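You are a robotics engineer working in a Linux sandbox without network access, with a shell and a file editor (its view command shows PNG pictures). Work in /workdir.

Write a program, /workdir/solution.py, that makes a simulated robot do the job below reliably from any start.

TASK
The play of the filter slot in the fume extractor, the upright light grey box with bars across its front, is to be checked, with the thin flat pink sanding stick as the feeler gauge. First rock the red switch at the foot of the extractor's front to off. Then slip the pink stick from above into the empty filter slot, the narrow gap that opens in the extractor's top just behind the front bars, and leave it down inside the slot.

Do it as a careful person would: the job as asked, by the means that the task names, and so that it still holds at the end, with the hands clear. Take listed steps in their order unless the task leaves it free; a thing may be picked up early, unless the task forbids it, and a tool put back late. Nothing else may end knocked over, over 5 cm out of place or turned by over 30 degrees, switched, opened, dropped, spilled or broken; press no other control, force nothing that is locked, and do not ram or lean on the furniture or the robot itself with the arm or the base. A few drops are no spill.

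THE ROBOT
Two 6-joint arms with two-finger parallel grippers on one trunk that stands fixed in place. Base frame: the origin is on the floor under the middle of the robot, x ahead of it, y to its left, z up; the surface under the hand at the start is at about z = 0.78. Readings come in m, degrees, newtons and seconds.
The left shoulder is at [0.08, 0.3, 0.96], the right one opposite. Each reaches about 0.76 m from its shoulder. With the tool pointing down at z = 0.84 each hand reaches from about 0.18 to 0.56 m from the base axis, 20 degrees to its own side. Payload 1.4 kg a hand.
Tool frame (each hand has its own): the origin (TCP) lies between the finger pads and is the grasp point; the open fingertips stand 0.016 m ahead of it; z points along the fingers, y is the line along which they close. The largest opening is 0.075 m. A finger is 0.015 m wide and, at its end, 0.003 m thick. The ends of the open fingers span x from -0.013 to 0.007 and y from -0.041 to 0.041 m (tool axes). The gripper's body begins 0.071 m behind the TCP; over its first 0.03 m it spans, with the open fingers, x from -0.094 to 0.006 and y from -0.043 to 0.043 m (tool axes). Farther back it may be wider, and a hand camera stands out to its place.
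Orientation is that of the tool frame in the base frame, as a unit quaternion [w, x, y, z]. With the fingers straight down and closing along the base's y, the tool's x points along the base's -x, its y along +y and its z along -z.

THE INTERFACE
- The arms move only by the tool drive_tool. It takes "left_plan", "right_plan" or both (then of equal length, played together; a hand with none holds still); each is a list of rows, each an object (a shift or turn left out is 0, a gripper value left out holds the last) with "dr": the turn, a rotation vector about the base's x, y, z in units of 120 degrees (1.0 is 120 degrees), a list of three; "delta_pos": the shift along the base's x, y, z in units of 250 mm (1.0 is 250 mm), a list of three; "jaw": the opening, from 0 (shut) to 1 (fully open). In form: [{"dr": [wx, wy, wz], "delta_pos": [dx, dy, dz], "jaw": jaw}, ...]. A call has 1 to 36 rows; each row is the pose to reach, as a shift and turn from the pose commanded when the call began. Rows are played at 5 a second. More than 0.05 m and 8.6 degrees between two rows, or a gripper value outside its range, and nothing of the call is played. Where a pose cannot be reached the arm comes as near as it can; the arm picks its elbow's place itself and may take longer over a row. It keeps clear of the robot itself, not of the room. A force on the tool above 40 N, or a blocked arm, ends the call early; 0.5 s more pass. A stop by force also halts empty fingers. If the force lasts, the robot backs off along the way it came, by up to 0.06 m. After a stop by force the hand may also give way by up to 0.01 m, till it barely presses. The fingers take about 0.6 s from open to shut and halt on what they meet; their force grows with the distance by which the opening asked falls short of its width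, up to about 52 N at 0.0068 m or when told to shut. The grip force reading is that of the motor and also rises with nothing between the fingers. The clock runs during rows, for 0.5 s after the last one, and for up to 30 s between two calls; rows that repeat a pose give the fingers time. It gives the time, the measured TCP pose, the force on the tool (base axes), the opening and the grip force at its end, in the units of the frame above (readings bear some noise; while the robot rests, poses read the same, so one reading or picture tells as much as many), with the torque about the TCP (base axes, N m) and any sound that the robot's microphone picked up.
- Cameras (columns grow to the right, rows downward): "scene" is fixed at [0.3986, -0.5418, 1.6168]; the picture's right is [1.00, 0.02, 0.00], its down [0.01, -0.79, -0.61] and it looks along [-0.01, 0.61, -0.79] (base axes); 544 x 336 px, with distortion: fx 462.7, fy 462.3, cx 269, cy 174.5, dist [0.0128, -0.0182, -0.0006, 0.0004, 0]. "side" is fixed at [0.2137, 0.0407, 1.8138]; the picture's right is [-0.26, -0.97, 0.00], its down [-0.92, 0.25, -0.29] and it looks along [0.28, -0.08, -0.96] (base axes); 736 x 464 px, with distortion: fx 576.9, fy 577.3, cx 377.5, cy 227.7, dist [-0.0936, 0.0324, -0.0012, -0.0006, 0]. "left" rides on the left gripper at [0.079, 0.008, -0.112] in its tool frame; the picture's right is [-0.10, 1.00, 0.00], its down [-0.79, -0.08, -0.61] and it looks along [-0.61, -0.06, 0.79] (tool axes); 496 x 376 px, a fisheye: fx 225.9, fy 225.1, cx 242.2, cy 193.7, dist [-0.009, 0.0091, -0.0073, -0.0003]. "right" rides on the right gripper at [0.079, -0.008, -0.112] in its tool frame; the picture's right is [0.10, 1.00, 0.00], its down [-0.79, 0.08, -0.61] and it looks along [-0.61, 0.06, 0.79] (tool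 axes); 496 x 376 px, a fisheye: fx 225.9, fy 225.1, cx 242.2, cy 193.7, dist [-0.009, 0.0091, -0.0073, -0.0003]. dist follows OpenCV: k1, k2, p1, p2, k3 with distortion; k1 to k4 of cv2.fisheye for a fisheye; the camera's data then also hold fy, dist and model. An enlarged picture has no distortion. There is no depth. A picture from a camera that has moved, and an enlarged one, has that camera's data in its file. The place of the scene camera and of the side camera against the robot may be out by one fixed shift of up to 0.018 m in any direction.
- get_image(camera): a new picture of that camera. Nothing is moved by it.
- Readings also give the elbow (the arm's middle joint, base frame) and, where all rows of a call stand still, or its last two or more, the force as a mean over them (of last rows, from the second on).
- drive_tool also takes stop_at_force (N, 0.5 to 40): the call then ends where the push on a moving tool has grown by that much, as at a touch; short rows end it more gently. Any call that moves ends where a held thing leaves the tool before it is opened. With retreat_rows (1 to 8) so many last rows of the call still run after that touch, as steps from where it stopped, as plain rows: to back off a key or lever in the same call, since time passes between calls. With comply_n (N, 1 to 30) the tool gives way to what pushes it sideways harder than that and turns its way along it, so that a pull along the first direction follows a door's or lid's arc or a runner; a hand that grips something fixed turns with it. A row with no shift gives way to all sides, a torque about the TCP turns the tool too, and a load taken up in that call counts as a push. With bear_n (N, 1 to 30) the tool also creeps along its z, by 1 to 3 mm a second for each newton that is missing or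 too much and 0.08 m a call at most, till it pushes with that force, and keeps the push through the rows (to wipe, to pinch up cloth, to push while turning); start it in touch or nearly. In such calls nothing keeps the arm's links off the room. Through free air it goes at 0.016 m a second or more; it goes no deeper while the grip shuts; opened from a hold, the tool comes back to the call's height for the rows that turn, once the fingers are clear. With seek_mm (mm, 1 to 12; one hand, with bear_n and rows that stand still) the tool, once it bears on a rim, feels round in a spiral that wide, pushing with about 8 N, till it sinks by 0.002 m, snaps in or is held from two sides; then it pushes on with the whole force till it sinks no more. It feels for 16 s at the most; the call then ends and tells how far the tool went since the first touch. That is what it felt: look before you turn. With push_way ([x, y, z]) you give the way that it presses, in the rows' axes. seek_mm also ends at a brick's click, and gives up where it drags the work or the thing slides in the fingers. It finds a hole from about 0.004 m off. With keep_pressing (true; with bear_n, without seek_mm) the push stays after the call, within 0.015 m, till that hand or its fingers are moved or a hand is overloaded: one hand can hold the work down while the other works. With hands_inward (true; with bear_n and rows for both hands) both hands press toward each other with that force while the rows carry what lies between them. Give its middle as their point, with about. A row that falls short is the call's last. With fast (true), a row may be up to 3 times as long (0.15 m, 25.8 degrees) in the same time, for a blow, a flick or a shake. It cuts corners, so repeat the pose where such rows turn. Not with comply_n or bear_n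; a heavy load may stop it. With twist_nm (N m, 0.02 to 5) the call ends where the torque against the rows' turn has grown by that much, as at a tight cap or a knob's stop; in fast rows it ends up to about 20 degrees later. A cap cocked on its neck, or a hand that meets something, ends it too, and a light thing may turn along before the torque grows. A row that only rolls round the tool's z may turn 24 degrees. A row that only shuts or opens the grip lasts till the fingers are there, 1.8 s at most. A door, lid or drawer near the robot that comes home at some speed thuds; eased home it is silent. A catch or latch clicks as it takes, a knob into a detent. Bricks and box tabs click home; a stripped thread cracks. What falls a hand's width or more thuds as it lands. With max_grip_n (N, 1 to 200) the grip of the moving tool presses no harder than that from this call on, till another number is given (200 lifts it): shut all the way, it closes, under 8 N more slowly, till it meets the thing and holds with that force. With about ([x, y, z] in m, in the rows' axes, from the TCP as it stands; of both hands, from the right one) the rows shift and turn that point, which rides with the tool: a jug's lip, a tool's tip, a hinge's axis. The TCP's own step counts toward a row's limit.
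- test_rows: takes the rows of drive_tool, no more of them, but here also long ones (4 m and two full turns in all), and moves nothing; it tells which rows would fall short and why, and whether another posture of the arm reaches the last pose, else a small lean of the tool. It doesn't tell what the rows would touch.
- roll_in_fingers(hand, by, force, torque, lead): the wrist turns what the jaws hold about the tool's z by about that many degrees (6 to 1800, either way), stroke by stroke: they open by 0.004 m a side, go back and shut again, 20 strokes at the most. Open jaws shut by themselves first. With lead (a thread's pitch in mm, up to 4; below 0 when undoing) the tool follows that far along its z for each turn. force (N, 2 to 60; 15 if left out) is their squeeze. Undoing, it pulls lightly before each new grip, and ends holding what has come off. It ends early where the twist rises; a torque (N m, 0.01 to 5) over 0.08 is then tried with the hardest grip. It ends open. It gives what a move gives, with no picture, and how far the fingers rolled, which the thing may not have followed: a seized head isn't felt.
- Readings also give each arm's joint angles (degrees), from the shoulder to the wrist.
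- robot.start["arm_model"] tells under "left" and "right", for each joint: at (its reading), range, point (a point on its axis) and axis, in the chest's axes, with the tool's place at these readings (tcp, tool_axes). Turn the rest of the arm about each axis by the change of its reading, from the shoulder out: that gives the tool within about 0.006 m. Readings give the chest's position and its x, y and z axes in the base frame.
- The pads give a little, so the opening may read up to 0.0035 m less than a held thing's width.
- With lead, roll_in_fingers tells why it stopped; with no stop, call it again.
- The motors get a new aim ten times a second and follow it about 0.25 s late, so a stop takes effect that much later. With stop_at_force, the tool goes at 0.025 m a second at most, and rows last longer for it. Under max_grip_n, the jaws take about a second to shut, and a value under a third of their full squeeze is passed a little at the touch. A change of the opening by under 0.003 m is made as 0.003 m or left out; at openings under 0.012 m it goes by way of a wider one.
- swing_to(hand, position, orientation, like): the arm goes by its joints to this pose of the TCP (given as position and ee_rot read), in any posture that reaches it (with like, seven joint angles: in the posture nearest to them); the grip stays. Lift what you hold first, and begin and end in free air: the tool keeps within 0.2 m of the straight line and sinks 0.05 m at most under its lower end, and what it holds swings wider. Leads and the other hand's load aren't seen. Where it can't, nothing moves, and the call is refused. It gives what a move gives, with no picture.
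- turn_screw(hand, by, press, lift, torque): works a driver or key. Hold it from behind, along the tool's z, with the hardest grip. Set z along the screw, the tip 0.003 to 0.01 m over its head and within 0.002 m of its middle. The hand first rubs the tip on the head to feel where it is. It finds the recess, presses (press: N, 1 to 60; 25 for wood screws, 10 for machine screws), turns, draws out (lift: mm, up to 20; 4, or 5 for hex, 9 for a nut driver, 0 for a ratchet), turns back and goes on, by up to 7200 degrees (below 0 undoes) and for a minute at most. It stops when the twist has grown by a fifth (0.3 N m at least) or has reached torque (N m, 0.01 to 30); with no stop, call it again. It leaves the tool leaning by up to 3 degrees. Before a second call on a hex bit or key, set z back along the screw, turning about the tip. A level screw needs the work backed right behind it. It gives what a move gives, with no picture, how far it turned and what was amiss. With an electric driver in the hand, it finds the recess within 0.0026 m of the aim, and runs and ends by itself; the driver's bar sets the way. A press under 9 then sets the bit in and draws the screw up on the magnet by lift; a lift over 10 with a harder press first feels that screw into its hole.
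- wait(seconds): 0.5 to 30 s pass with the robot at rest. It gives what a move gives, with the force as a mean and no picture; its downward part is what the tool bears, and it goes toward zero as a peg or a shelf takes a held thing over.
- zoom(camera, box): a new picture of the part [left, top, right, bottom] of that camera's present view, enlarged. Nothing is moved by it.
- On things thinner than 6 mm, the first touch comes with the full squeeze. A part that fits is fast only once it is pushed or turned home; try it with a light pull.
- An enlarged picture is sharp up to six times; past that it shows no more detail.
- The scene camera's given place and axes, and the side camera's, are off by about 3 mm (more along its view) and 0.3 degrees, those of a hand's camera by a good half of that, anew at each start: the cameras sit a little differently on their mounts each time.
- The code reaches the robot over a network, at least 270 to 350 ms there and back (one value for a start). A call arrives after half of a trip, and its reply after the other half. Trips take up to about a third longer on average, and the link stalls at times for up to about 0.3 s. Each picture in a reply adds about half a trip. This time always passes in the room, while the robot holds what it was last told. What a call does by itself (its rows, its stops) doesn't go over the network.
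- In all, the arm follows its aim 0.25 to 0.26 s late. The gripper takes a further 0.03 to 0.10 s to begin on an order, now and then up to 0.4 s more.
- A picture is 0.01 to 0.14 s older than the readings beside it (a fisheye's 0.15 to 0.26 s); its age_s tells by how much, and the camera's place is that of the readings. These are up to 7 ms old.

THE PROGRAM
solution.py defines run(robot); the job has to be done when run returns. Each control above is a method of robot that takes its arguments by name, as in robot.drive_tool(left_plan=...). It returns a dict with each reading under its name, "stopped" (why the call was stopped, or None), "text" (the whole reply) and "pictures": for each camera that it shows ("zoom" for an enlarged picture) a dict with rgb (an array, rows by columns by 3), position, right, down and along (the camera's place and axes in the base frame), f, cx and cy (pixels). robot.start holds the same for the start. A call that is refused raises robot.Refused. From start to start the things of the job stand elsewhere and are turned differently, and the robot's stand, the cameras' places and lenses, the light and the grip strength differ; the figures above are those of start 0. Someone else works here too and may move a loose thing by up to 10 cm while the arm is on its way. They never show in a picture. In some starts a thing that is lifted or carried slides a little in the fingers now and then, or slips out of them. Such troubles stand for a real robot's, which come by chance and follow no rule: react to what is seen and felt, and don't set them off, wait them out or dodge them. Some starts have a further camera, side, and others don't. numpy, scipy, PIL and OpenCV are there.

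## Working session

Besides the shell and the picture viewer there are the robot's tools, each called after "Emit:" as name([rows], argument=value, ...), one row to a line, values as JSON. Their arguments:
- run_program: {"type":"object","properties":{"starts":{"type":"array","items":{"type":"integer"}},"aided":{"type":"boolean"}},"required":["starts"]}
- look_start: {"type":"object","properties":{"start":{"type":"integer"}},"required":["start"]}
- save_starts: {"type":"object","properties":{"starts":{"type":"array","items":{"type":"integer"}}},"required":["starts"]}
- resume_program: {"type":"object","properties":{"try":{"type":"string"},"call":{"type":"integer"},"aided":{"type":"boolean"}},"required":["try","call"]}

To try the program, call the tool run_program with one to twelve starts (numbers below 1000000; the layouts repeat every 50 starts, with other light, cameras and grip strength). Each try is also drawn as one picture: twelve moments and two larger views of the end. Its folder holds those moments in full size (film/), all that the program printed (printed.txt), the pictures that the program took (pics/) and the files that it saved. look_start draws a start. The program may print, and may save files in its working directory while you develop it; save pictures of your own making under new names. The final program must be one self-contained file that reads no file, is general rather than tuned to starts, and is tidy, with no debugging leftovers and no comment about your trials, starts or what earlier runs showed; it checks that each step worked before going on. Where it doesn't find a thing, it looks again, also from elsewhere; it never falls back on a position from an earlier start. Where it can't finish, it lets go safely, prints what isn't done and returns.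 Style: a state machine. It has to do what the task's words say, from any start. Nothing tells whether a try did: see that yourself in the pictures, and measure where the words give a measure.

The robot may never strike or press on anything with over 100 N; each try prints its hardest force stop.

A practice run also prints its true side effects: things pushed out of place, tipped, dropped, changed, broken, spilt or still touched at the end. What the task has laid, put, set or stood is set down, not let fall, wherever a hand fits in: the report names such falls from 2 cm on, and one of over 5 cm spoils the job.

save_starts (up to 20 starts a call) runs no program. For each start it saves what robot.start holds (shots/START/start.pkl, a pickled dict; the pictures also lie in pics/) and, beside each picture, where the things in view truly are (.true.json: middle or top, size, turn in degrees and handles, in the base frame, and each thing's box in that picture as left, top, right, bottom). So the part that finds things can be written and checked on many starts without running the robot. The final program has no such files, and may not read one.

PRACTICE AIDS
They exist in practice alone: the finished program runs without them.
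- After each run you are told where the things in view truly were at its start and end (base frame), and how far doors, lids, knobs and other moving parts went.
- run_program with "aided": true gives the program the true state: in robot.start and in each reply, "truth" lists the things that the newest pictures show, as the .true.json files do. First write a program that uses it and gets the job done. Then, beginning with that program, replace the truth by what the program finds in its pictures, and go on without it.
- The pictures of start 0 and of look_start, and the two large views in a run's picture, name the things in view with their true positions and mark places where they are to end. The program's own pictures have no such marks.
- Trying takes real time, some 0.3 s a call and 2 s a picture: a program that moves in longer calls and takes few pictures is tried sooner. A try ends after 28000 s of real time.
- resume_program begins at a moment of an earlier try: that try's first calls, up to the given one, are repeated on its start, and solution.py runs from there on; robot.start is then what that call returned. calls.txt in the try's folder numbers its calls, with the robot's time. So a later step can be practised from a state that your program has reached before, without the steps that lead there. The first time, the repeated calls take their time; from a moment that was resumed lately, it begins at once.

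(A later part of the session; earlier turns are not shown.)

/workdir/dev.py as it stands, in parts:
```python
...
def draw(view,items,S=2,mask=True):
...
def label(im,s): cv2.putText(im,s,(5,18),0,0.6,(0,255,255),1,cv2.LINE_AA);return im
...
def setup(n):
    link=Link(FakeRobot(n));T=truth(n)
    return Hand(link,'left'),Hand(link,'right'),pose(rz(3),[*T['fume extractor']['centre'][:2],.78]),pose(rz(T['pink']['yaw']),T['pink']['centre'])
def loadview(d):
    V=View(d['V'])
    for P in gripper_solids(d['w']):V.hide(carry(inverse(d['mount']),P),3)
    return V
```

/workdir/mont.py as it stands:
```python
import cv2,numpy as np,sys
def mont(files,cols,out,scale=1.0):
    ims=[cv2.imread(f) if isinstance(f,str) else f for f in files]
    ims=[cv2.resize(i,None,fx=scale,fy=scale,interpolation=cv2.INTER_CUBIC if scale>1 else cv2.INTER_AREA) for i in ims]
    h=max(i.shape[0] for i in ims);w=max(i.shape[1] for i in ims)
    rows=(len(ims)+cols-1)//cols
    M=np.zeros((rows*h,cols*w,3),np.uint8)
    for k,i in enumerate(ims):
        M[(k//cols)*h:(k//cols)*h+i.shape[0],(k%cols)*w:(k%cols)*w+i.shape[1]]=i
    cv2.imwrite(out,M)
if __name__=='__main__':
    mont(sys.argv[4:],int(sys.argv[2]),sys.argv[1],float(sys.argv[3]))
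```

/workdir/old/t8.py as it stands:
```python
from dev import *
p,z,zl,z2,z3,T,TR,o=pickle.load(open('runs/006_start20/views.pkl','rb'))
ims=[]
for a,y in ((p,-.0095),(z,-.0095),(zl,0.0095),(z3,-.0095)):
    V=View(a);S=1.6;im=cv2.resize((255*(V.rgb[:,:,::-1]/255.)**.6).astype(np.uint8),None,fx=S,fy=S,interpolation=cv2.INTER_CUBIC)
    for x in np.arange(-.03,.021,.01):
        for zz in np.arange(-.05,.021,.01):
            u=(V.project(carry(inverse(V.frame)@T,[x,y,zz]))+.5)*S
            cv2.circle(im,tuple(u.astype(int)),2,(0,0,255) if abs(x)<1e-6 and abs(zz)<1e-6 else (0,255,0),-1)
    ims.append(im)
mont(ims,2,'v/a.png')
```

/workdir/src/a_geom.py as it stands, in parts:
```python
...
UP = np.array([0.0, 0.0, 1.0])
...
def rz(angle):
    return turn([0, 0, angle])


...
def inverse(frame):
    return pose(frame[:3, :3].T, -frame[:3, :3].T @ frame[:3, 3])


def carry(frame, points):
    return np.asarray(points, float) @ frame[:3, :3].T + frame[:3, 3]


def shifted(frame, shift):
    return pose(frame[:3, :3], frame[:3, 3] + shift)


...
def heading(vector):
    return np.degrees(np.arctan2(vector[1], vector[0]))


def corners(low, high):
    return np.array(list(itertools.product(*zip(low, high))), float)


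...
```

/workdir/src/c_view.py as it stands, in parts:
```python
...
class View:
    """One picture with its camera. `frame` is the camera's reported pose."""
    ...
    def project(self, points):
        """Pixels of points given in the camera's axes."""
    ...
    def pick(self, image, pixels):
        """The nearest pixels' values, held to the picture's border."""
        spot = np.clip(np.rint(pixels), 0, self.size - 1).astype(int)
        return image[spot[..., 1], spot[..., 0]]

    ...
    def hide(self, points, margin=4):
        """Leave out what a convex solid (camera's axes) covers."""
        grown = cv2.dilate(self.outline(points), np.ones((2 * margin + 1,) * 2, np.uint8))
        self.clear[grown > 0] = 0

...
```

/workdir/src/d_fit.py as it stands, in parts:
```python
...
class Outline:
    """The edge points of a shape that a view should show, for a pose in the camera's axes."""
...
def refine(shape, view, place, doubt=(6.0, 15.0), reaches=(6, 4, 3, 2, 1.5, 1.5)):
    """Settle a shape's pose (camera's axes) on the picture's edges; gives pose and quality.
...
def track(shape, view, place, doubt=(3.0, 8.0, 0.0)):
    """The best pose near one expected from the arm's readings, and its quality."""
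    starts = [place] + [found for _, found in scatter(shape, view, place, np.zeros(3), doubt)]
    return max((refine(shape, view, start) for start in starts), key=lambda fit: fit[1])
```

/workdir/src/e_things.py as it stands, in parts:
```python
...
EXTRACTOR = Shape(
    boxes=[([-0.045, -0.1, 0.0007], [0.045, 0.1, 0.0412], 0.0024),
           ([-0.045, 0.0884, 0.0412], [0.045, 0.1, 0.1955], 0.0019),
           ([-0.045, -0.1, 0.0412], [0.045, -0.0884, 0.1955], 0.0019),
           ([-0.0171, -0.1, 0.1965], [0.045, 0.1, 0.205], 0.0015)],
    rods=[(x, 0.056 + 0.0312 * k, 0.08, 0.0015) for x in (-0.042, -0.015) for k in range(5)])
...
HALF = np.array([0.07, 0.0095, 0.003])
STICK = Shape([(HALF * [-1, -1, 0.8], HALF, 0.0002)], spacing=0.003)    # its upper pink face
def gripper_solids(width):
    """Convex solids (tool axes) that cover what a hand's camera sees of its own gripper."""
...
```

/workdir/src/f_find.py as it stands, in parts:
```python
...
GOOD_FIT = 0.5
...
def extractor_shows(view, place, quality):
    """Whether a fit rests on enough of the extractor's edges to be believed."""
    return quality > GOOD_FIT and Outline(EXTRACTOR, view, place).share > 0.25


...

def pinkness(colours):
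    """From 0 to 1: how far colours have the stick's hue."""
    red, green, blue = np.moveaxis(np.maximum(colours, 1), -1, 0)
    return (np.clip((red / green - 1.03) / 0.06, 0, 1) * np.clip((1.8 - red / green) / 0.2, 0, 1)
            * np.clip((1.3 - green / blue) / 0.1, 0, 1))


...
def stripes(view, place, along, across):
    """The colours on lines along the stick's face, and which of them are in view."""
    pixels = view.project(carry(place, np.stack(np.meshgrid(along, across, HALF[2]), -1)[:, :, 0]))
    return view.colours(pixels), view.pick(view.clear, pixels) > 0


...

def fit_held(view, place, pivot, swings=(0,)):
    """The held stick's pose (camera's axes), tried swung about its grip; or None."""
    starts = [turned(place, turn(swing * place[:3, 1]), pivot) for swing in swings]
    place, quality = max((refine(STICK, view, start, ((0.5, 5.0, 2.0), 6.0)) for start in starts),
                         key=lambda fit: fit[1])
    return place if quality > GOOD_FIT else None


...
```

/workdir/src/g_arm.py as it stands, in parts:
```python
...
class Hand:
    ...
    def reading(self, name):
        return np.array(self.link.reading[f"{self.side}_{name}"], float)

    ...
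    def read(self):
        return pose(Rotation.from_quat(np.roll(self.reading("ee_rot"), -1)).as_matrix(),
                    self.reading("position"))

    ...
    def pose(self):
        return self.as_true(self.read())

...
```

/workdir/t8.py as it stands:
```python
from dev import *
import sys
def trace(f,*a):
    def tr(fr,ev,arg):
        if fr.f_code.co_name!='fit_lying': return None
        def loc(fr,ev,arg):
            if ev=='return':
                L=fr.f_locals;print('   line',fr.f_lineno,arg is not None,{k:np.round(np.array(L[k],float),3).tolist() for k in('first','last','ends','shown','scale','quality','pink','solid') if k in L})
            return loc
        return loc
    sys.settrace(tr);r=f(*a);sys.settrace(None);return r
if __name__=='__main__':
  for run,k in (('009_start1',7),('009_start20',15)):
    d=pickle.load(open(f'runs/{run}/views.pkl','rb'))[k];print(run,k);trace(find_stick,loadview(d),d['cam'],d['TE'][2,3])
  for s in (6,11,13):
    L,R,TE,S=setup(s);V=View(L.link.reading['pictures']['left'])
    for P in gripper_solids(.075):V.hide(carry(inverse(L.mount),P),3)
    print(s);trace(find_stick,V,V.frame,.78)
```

```bash
cd /workdir && cat > t9.py <<'E'
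from t8 import *
ims=[]
for run,ks in (('010_start3',(10,11,12)),('010_start16',(17,20,22))):
    D=pickle.load(open(f'runs/{run}/views.pkl','rb'))
    for k in ks:
        d=D[k];V=loadview(d);print(run,k)
        if d['tag']=='close_in' and k==20: trace(fit_lying,V,inverse(d['cam'])@d['stick'])
        else: trace(find_stick,V,d['cam'],d['TE'][2,3])
        ims.append(label(draw(V,[],1),f'{run} {k}'))
mont(ims,3,'v/a.png')
E
python3 t9.py
```

```text
010_start3 10
   line 543 False {'first': 50.0, 'last': 407.0, 'ends': [-0.105, 0.074], 'shown': [1.0, 1.0], 'scale': 0.784}
   line 538 False {'first': 178.0, 'last': 520.0}
   line 538 False {'first': 0.0, 'last': 283.0}
010_start3 11
   line 550 True {'first': 120.0, 'last': 404.0, 'ends': [-0.07, 0.072], 'shown': [1.0, 1.0], 'scale': 0.986, 'quality': 0.72, 'pink': 0.969, 'solid': 0.967}
010_start3 12
   line 543 False {'first': 261.0, 'last': 345.0, 'ends': [0.001, 0.043], 'shown': [1.0, 1.0], 'scale': 3.333}
010_start16 17
   line 550 False {'first': 119.0, 'last': 402.0, 'ends': [-0.07, 0.071], 'shown': [1.0, 1.0], 'scale': 0.989, 'quality': 0.985, 'pink': 0.726, 'solid': 0.765}
   line 538 False {'first': 0.0, 'last': 263.0}
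010_start16 20
   line 550 False {'first': 119.0, 'last': 402.0, 'ends': [-0.07, 0.071], 'shown': [1.0, 1.0], 'scale': 0.989, 'quality': 0.973, 'pink': 0.775, 'solid': 0.784}
010_start16 22
   line 550 False {'first': 119.0, 'last': 402.0, 'ends': [-0.07, 0.071], 'shown': [1.0, 1.0], 'scale': 0.989, 'quality': 0.975, 'pink': 0.739, 'solid': 0.744}
   line 543 False {'first': 131.0, 'last': 256.0, 'ends': [-0.064, -0.002], 'shown': [1.0, 1.0], 'scale': 2.24}
   line 538 False {'first': 272.0, 'last': 520.0}
```

View /workdir/v/a.png

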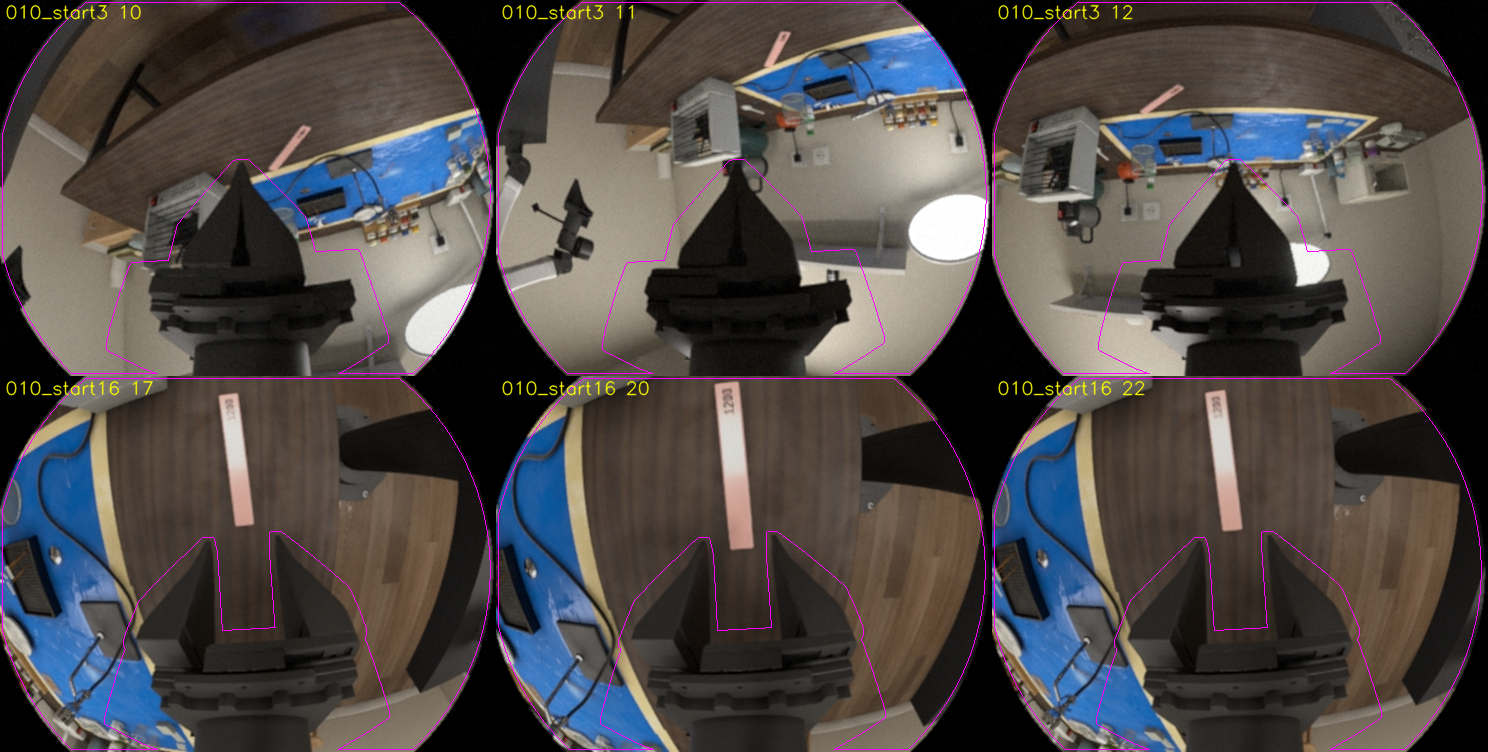

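```bash
cd /workdir && for d in runs/009_* runs/010_*; do echo $d; grep -B4 -m1 'heard' $d/log.txt | cut -c1-90; done; cat > t9.py <<'E'
from t8 import *
ims=[]
D=pickle.load(open(f'runs/010_start3/views.pkl','rb'))
for k in (3,9):
    d=D[k];V=loadview(d);ims.append(label(draw(V,[],1),str(k)));print(V.size)
mont(ims,2,'v/a.png')
E
python3 t9.py
```

```text
runs/009_start1
  29s r n2 tip [-59.6 -70.2  12.5] F [-2.9 -1.   0.6] w 0.0 g 43  
  30s r n2 tip [-58.8 -71.    9.4] F [-3.4 -1.6  1.4] w 0.0 g 43  
  31s r n2 tip [-57.3 -71.    8.3] F [-4.4 -0.7  1.7] w 0.0 g 43  
  32s r n2 tip [-55.3 -71.2   6.9] F [-3.6 -0.6  0.1] w 0.0 g 43  
  34s r n2 tip [-53.1 -71.2   6.4] F [-4.5 -0.7  1.5] w 0.0 g 43   heard: click
runs/009_start20
  28s r n2 tip [-61.2 -68.3  15.6] F [-2.6 -0.6  0.4] w 0.0 g 37  
  29s r n2 tip [-59.1 -69.1  15. ] F [-1.7  0.6  0.2] w 0.0 g 37  
  30s r n2 tip [-58.4 -69.9  12.5] F [-4.  -0.2  1.4] w 0.0 g 37  
  31s r n2 tip [-57.2 -69.9  10.8] F [-4.8 -0.4  2.7] w 0.0 g 37  
  33s r n2 tip [-54.4 -69.8   9.1] F [-3.7 -1.1  0.6] w 0.0 g 38   heard: click
runs/010_start1
  27s r n2 tip [-63.2 -68.   15.9] F [-3.  -0.5  1.2] w 0.0 g 44  
  29s r n2 tip [-60.5 -67.9  15.8] F [-3.  -0.5  1.4] w 0.0 g 44  
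  30s r n2 tip [-58.6 -68.8  14.5] F [-2.3 -1.6  2.2] w 0.0 g 43  
  31s r n2 tip [-58.  -69.4  11.4] F [-4.4 -1.3  1.4] w 0.0 g 43  
  32s r n2 tip [-54.3 -69.6  11. ] F [-3.9 -0.7  0.7] w 0.0 g 43   heard: click
runs/010_start16
  28s r n2 tip [-58.5 -70.1  12.5] F [-4.4 -1.9  2.8] w 0.0 g 43  
  30s r n2 tip [-58.4 -69.9   9.3] F [-3.4 -2.2  0.7] w 0.0 g 43  
  31s r n2 tip [-56.6 -69.8   7.3] F [-4.8 -1.9  1.7] w 0.0 g 44  
  32s r n2 tip [-55.4 -69.5   5.8] F [-5.  -1.1  1.4] w 0.0 g 43  
  33s r n2 tip [-52.3 -70.    4.6] F [-3.9 -0.4  1.6] w 0.0 g 44   heard: click
runs/010_start18
  27s r n2 tip [-61.8 -67.7  15. ] F [-2.6 -1.   1.5] w 0.0 g 41  
  28s r n2 tip [-60.  -68.6  13.8] F [-2.6 -2.9  1. ] w 0.0 g 41  
  29s r n2 tip [-59.7 -68.8  11.4] F [-4.4 -1.2  2.9] w 0.0 g 41  
  31s r n2 tip [-57.7 -68.6   9.1] F [-2.2 -0.3  1.6] w 0.0 g 41  
  32s r n2 tip [-54.4 -68.9   7.9] F [-4.4 -1.5  1. ] w 0.0 g 41   heard: click
runs/010_start3
  34s r n2 tip [-53.7 -69.2   7.3] F [-3.8 -1.5  1.1] w 0.0 g 40  
  35s r n2 tip [-53.4 -69.2   7. ] F [-8.1 -0.7  4.1] w 0.0 g 40  
  36s r n2 tip [-53.  -69.3   7.1] F [-11.2  -2.    6.9] w 0.0 g 40  
  38s r n2 tip [-52.8 -69.3   7.1] F [-12.3  -1.5   8.4] w 0.0 g 40  
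  39s r n3 tip [-74.8 -72.2  10.4] F [ 3.9  1.4 -2.9] w 0.0 g 40   heard: click
runs/010_start5
  27s r n2 tip [-59.4 -67.1  17.8] F [-2.7  0.3  0. ] w 0.0 g 35  
  28s r n2 tip [-56.4 -67.   17.6] F [-3.7 -0.5  1.4] w 0.0 g 36  
  29s r n2 tip [-56.6 -68.3  13.7] F [-4.1 -3.   2.8] w 0.0 g 35  
  30s r n2 tip [-55.6 -69.6  11.2] F [-3.8 -1.1  1.9] w 0.0 g 35  
  32s r n2 tip [-52.8 -69.4  11.1] F [-3.1 -0.6  1.9] w 0.0 g 35   heard: click
runs/010_start9
  32s r n2 tip [-57.3 -67.9  12.2] F [-2.4 -1.   2.2] w 0.0 g 41  
  33s r n2 tip [-56.7 -69.2   9.3] F [-3.8  0.7  1.2] w 0.0 g 41  
  34s r n2 tip [-55.1 -69.1   7.3] F [-3.4 -0.1  1.7] w 0.0 g 41  
  36s r n2 tip [-53.2 -69.2   5.7] F [-3.   0.4  0.6] w 0.0 g 41  
  37s r n2 tip [-50.5 -69.7   4.8] F [-3.5  0.   1.5] w 0.0 g 41   heard: click
[496 496]
[496 496]
```

View /workdir/v/a.png

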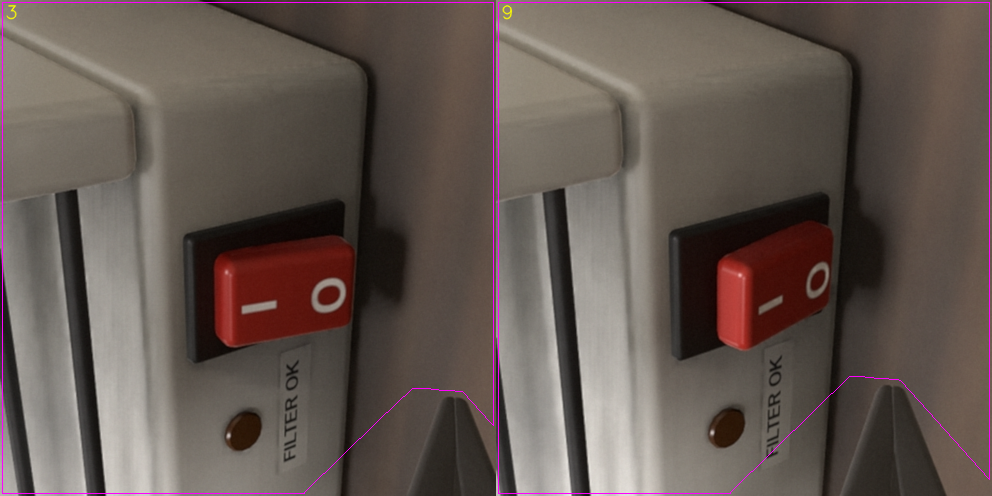

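```bash
cd /workdir && cat > ds.py <<'E'
from dev import *
def true_stick(d):
    T=d['truth'] or []
    e=[t for t in T if t['name']=='fume extractor'];s=[t for t in T if t['name']=='sanding stick']
    if not e or not s or d['TE'] is None: return None
    E=pose(rz(e[0]['yaw']+90),[*e[0]['centre'][:2],.78])
    t=min(s,key=lambda t:carry(inverse(E),t['centre'])[0]);c=carry(inverse(E),t['centre'])
    if c[0]>.06 and c[1]<0 or t['tilt']>5: return None
    return d['TE']@inverse(E)@pose(rz(t['yaw']),t['centre'])
def lying(pat='*',maxn=14):
    for f in sorted(glob.glob(f'runs/{pat}/views.pkl')):
        D=pickle.load(open(f,'rb'))
        if not isinstance(D,list) or not D or not isinstance(D[0],dict) or 'stick' not in D[0]: continue
        n=0
        for k,d in enumerate(D):
            if d['load'] is None and d['V']['model']=='fisheye' and d['tag'] in('seek_stick','close_in') and d['side']=='left':
                S=true_stick(d)
                if S is not None and n<maxn: n+=1;yield f.split('/')[1],k,d,S
def corrected(d,V):
    pl,q=track(EXTRACTOR,V,inverse(d['cam'])@d['TE'],(3.5,10.,0.))
    return d['TE']@inverse(pl) if extractor_shows(V,pl,q) else d['cam']
E
cat > t9.py <<'E'
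from ds import *
seen=set()
for run,k,d,S in lying():
    if run in seen or d['tag']!='seek_stick': continue
    seen.add(run);V=loadview(d);cam=corrected(d,V)
    c,s=stripes(V,inverse(cam)@S,np.arange(-.05,.05,.002),(0,));st=np.median(c[s],0)
    def at(x):
        P=carry(inverse(cam)@d['TE'],[[x,y,0] for y in np.arange(.2,.45,.01)]);u=V.project(P);return V.pick(V.smooth,u)[V.pick(V.clear,u)>0]
    xs=np.arange(0,.1,.002);cs=np.array([np.median(at(x),0) for x in xs]);j=cs[:,0].argmax()
    wood=np.median(at(-.1),0)
    f=lambda c:f'{c.round()} R/G {c[0]/c[1]:.2f} G/B {c[1]/c[2]:.2f}'
    print(run,'stick',f(st),'| tape',xs[j].round(3),f(cs[j]),'| wood',f(wood))
E
python3 t9.py
```

```text
009_start1 stick [218. 185. 182.] R/G 1.18 G/B 1.01 | tape 0.058 [198. 198. 152.] R/G 1.00 G/B 1.30 | wood [79. 75. 71.] R/G 1.05 G/B 1.06
009_start20 stick [250. 187. 178.] R/G 1.34 G/B 1.05 | tape 0.058 [241. 218. 169.] R/G 1.10 G/B 1.29 | wood [99. 84. 74.] R/G 1.19 G/B 1.13
010_start1 stick [199. 169. 166.] R/G 1.18 G/B 1.01 | tape 0.06 [182. 182. 143.] R/G 1.00 G/B 1.28 | wood [69. 67. 62.] R/G 1.04 G/B 1.08
010_start16 stick [202. 153. 140.] R/G 1.32 G/B 1.09 | tape 0.062 [180. 163. 124.] R/G 1.10 G/B 1.32 | wood [73. 59. 50.] R/G 1.23 G/B 1.19
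010_start18 stick [230. 173. 159.] R/G 1.33 G/B 1.09 | tape 0.056 [227. 202. 152.] R/G 1.13 G/B 1.33 | wood [88. 74. 64.] R/G 1.18 G/B 1.16
010_start3 stick [201. 153. 143.] R/G 1.31 G/B 1.07 | tape 0.064 [191. 176. 134.] R/G 1.08 G/B 1.32 | wood [78. 66. 57.] R/G 1.18 G/B 1.16
010_start5 stick [238. 170. 152.] R/G 1.40 G/B 1.12 | tape 0.056 [216. 180. 129.] R/G 1.20 G/B 1.40 | wood [84. 66. 54.] R/G 1.27 G/B 1.21
010_start9 stick [234. 176. 161.] R/G 1.33 G/B 1.09 | tape 0.058 [210. 190. 137.] R/G 1.11 G/B 1.38 | wood [84. 72. 62.] R/G 1.17 G/B 1.16
```

```bash
cd /workdir && cp -r src old/src_010 && python3 - <<'E'
import re
p='src/f_find.py';s=open(p).read()
a=s.index('def pinkness');b=s.index('def fit_held')
s=s[:a]+'''def magenta(colours):
    """1 for grey and brown, more for pink, less for yellow and blue, in warm light as in cold."""
    red, green, blue = np.moveaxis(np.maximum(colours, 1), -1, 0)
    return red * blue / green ** 2


def stick_hues(view, colours):
    """From 0 to 1: how far colours of a view are pink, and how far pink or a glare's white."""
    whole = magenta(view.smooth[::4, ::4])
    tone = magenta(colours) / np.median(np.r_[whole[np.abs(whole - 1) < 0.12], 1.0])
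    red, green, blue = np.moveaxis(np.maximum(colours, 1), -1, 0)
    pale = ramp(red / green, 1.9, 1.7) * ramp(red / blue, 0.85, 0.95)
    return pale * ramp(tone, 1.06, 1.12), pale * ramp(tone, 0.86, 0.92)


def lighter(colours, ground):
    """From 0 to 1: how far colours stand out light from a ground with that much red."""
    return ramp(colours[..., 0] / np.clip(ground, 15, 110), 1.2, 1.65)


def pink_bars(view, camera, level, middle, cell=0.002):
    """Poses on a level at which a picture shows a pink bar of the stick's size, best first."""
    reach = np.arange(-0.5, 0.5, cell)
    grid = np.stack([*np.meshgrid(middle[0] + reach, middle[1] + reach),
                     np.full((len(reach),) * 2, level)], -1)
    pixels = view.project(carry(inverse(camera), grid))
    colours, seen = view.colours(pixels), view.pick(view.clear, pixels)
    ground = cv2.medianBlur(np.clip(colours[..., 0], 0, 255).astype(np.uint8), 41)
    pink, pale = stick_hues(view, colours)
    likeness = (seen * lighter(colours, ground) * np.maximum(pink, 0.6 * pale)).astype(np.float32)
    patch = np.stack(np.meshgrid(*[np.arange(-45, 46) * cell] * 2), -1)
    merit, yaws = np.zeros_like(likeness), np.zeros_like(likeness)
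    for yaw in range(0, 180, 4):
        along, across = np.moveaxis(np.abs(patch @ rz(yaw)[:2, :2]), -1, 0)
        inner = (along < HALF[0]) & (across < HALF[1] - 0.002)
        outer = (along < HALF[0] + 0.02) & (across < HALF[1] + 0.014)
        outer &= (along > HALF[0] + 0.006) | (across > HALF[1] + 0.005)
        score = cv2.filter2D(likeness, -1, inner / inner.sum() - 1.2 * outer / outer.sum())
        yaws[score > merit] = yaw
        merit = np.maximum(merit, score)
    bars = []
    while len(bars) < 4 and merit.max() > 0.2:
        row, col = np.unravel_index(np.argmax(merit), merit.shape)
        bars.append(pose(rz(yaws[row, col]), grid[row, col]))
        cv2.circle(merit, (int(col), int(row)), int(HALF[0] / cell), 0, -1)
    return bars


def stripes(view, place, along, across):
    """The colours on lines along the stick's face, and which of them are in view."""
    pixels = view.project(carry(place, np.stack(np.meshgrid(along, across, HALF[2]), -1)[:, :, 0]))
    return view.colours(pixels), view.pick(view.clear, pixels) > 0


def stick_profile(view, place, along):
    """Per point along a pose's line: is it in view, how pink, and how much like the stick."""
    colours, seen = stripes(view, place, along, (-0.006, 0.0, 0.006))
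    beside, beside_seen = stripes(view, place, along, (-0.021, 0.021))
    ground = np.median(beside[beside_seen, 0]) if beside_seen.any() else 0
    pink, pale = (np.max(hue * lighter(colours, ground) * seen, 0)
                  for hue in stick_hues(view, colours))
    broad = np.max(stick_hues(view, beside)[1] * lighter(beside, ground) * beside_seen, 0)
    return seen.any(0), pink, np.maximum(pink, pale * (1 - broad))


def fit_lying(view, place, least_pink=0.0):
    """The lying stick near a pose (camera's axes), its ends set where its colour stops; or None."""
    along, doubt = np.arange(-0.13, 0.13, 0.0005), ((0.2, 0.7, 4.0), (10.0, 10.0, 6.0))
    place = max((refine(STICK, view, place @ pose(place=[0, across, 0]), doubt, (8, 6, 4, 3))
                 for across in (0.0, -0.006, 0.006)), key=lambda fit: fit[1])[0]
    for _ in range(2):
        seen, pink, likeness = stick_profile(view, place, along)
        total = np.r_[0, np.cumsum(np.where(seen, likeness - 0.5, -0.001))]
        last = np.argmax(total - np.minimum.accumulate(total))
        first = np.argmin(total[:last + 1])
        if last - first < 60 or first < 6 or last > len(along) - 7:
            return None
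        ends = along[[first, last]]
        shown = seen[first - 6:first + 6].all(), seen[last - 6:last + 6].all()
        scale = 2 * HALF[0] / (ends[1] - ends[0])
        if not any(shown) or scale < 0.85 or all(shown) and scale > 1.15:
            return None
        middle = np.mean((ends + [HALF[0], -HALF[0]])[list(shown)])
        place = pose(place[:3, :3], carry(place, [middle, 0, 0]) * (scale if all(shown) else 1))
        place, quality = refine(STICK, view, place, doubt, (3, 2, 1.5, 1.5))
    body = first + np.flatnonzero(seen[first:last])
    if quality > GOOD_FIT and likeness[body].mean() > 0.8 and pink[body].mean() >= least_pink:
        return place
    return None


def find_stick(view, camera, bench, middle):
    """The pose of the stick lying on the bench round a place, in the camera's axes; or None."""
    for bar in pink_bars(view, camera, bench + 2 * HALF[2], middle):
        place = fit_lying(view, inverse(camera) @ shifted(bar, -HALF[2] * UP), 0.15)
        if place is not None and abs((camera @ place)[2, 3] - bench) < 0.05:
            return place
    return None


'''+s[b:]
open(p,'w').write(s)
p='src/a_geom.py';s=open(p).read()
s=s.replace('''def corners(low''','''def ramp(values, start, full):
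    """0 at `start` and beyond, rising to 1 at `full`."""
    return np.clip((values - start) / (full - start), 0, 1)


def corners(low''')
open(p,'w').write(s)
E
cat > t10.py <<'E'
from ds import *
import sys
bad=0;n=0
for run,k,d,S in lying(sys.argv[1] if len(sys.argv)>1 else '*'):
    V=loadview(d);cam=corrected(d,V);share=Outline(STICK,V,inverse(cam)@S).share
    t=time.time();pl=find_stick(V,cam,d['TE'][2,3],cam[:3,3]);n+=1
    if pl is None:
        if share>.3: print(run,k,d['tag'],'NONE share %.2f'%share)
    else:
        e=inverse(S)@cam@pl;a=(heading(e[:3,0])+90)%180-90
        if np.linalg.norm(e[:3,3])>.012 or abs(a)>3: print(run,k,d['tag'],(e[:3,3]*1000).round(1),round(a,1),'share %.2f'%share)
print(n,time.time()-t)
if len(sys.argv)<2:
  for s in range(30):
    L,R,TE,S=setup(s)
    for c in('left','scene','side'):
        if c not in L.link.reading['pictures']: continue
        V=View(L.link.reading['pictures'][c])
        if c=='left':
            for P in gripper_solids(.075):V.hide(carry(inverse(L.mount),P),3)
        pl=find_stick(V,V.frame,.78,[.45,.1]);share=Outline(STICK,V,inverse(V.frame)@S).share
        print(s,c,'-%.1f'%share if pl is None else int(1000*np.linalg.norm((inverse(S)@V.frame@pl)[:2,3])),end=' | ')
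E
python3 t10.py
```

```text
010_start16 7 seek_stick [-16.3 -14.6  18.5] -0.5 share 1.00
010_start16 11 seek_stick [-13.4 -13.6  18. ] 0.2 share 1.00
010_start16 18 seek_stick [-3.  -8.8  9.9] 0.5 share 1.00
010_start16 19 close_in [10.9 -3.1  6.9] 1.0 share 1.00
010_start16 20 close_in [12.7 -4.2  6.2] 0.6 share 1.00
010_start16 22 close_in [ 9.9 -1.3  7. ] 0.8 share 1.00
010_start18 7 seek_stick [ -3.7 -12.4   7.9] 0.6 share 1.00
010_start18 13 close_in [ -0.4  -8.1 -16.5] 1.1 share 1.00
010_start18 14 close_in [  1.1  -8.5 -16.9] 0.9 share 1.00
010_start3 10 seek_stick [20.  16.5 26.8] -0.3 share 1.00
010_start3 13 seek_stick NONE share 1.00
010_start3 18 seek_stick NONE share 1.00
010_start3 21 seek_stick NONE share 1.00
010_start3 26 seek_stick NONE share 1.00
010_start3 29 seek_stick NONE share 1.00
010_start3 34 seek_stick NONE share 1.00
010_start3 37 seek_stick NONE share 1.00
010_start3 42 seek_stick NONE share 1.00
010_start3 45 seek_stick NONE share 1.00
010_start9 7 seek_stick [-7.2  8.6  8.8] 0.6 share 1.00
010_start9 13 close_in [ -8.   -3.2 -10.4] 0.9 share 1.00
010_start9 14 close_in [-5.6 -4.8 -9.8] 0.7 share 0.93
56 1.1709415912628174
0 left 10 | 0 scene 15 | 0 side 10 | 1 left 5 | 1 scene -1.0 | 1 side -1.0 | 2 left 7 | 2 scene -1.0 | 2 side 12 | 3 left -0.1 | 3 scene -1.0 | 3 side 7 | 4 left 4 | 4 scene 13 | 4 side 9 | 5 left 3 | 5 scene -1.0 | 5 side 9 | 6 left 11 | 6 scene -1.0 | 6 side 9 | 7 left 7 | 7 scene -1.0 | 7 side 18 | 8 left 7 | 8 scene 15 | 8 side -1.0 | 9 left 6 | 9 scene 16 | 9 side 12 | 10 left 3 | 10 scene -1.0 | 10 side 7 | 11 left 1 | 11 scene -1.0 | 11 side -1.0 | 12 left 14 | 12 scene 49 | 12 side 17 | 13 left 11 | 13 scene -1.0 | 13 side 10 | 14 left 8 | 14 scene -1.0 | 14 side 10 | 15 left 2 | 15 scene -1.0 | 15 side 15 | 16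 left 26 | 16 scene 10 | 16 side 10 | 17 left 19 | 17 scene -1.0 | 17 side 10 | 18 left 1 | 18 scene -1.0 | 18 side 8 | 19 left 1 | 19 scene -1.0 | 19 side 14 | 20 left -0.1 | 20 scene -1.0 | 20 side 7 | 21 left 4 | 21 scene -1.0 | 21 side 6 | 22 left 10 | 22 scene 36 | 22 side 13 | 23 left 2 | 23 scene 21 | 23 side 16 | 24 left 21 | 24 scene -1.0 | 24 side 5 | 25 left 3 | 25 scene 16 | 25 side 11 | 26 left 6 | 26 scene 34 | 26 side 10 | 27 left 12 | 27 scene -1.0 | 27 side -1.0 | 28 left 9 | 28 scene -1.0 | 28 side 13 | 29 left 8 | 29 scene -1.0 | 29 side 9 | 
```

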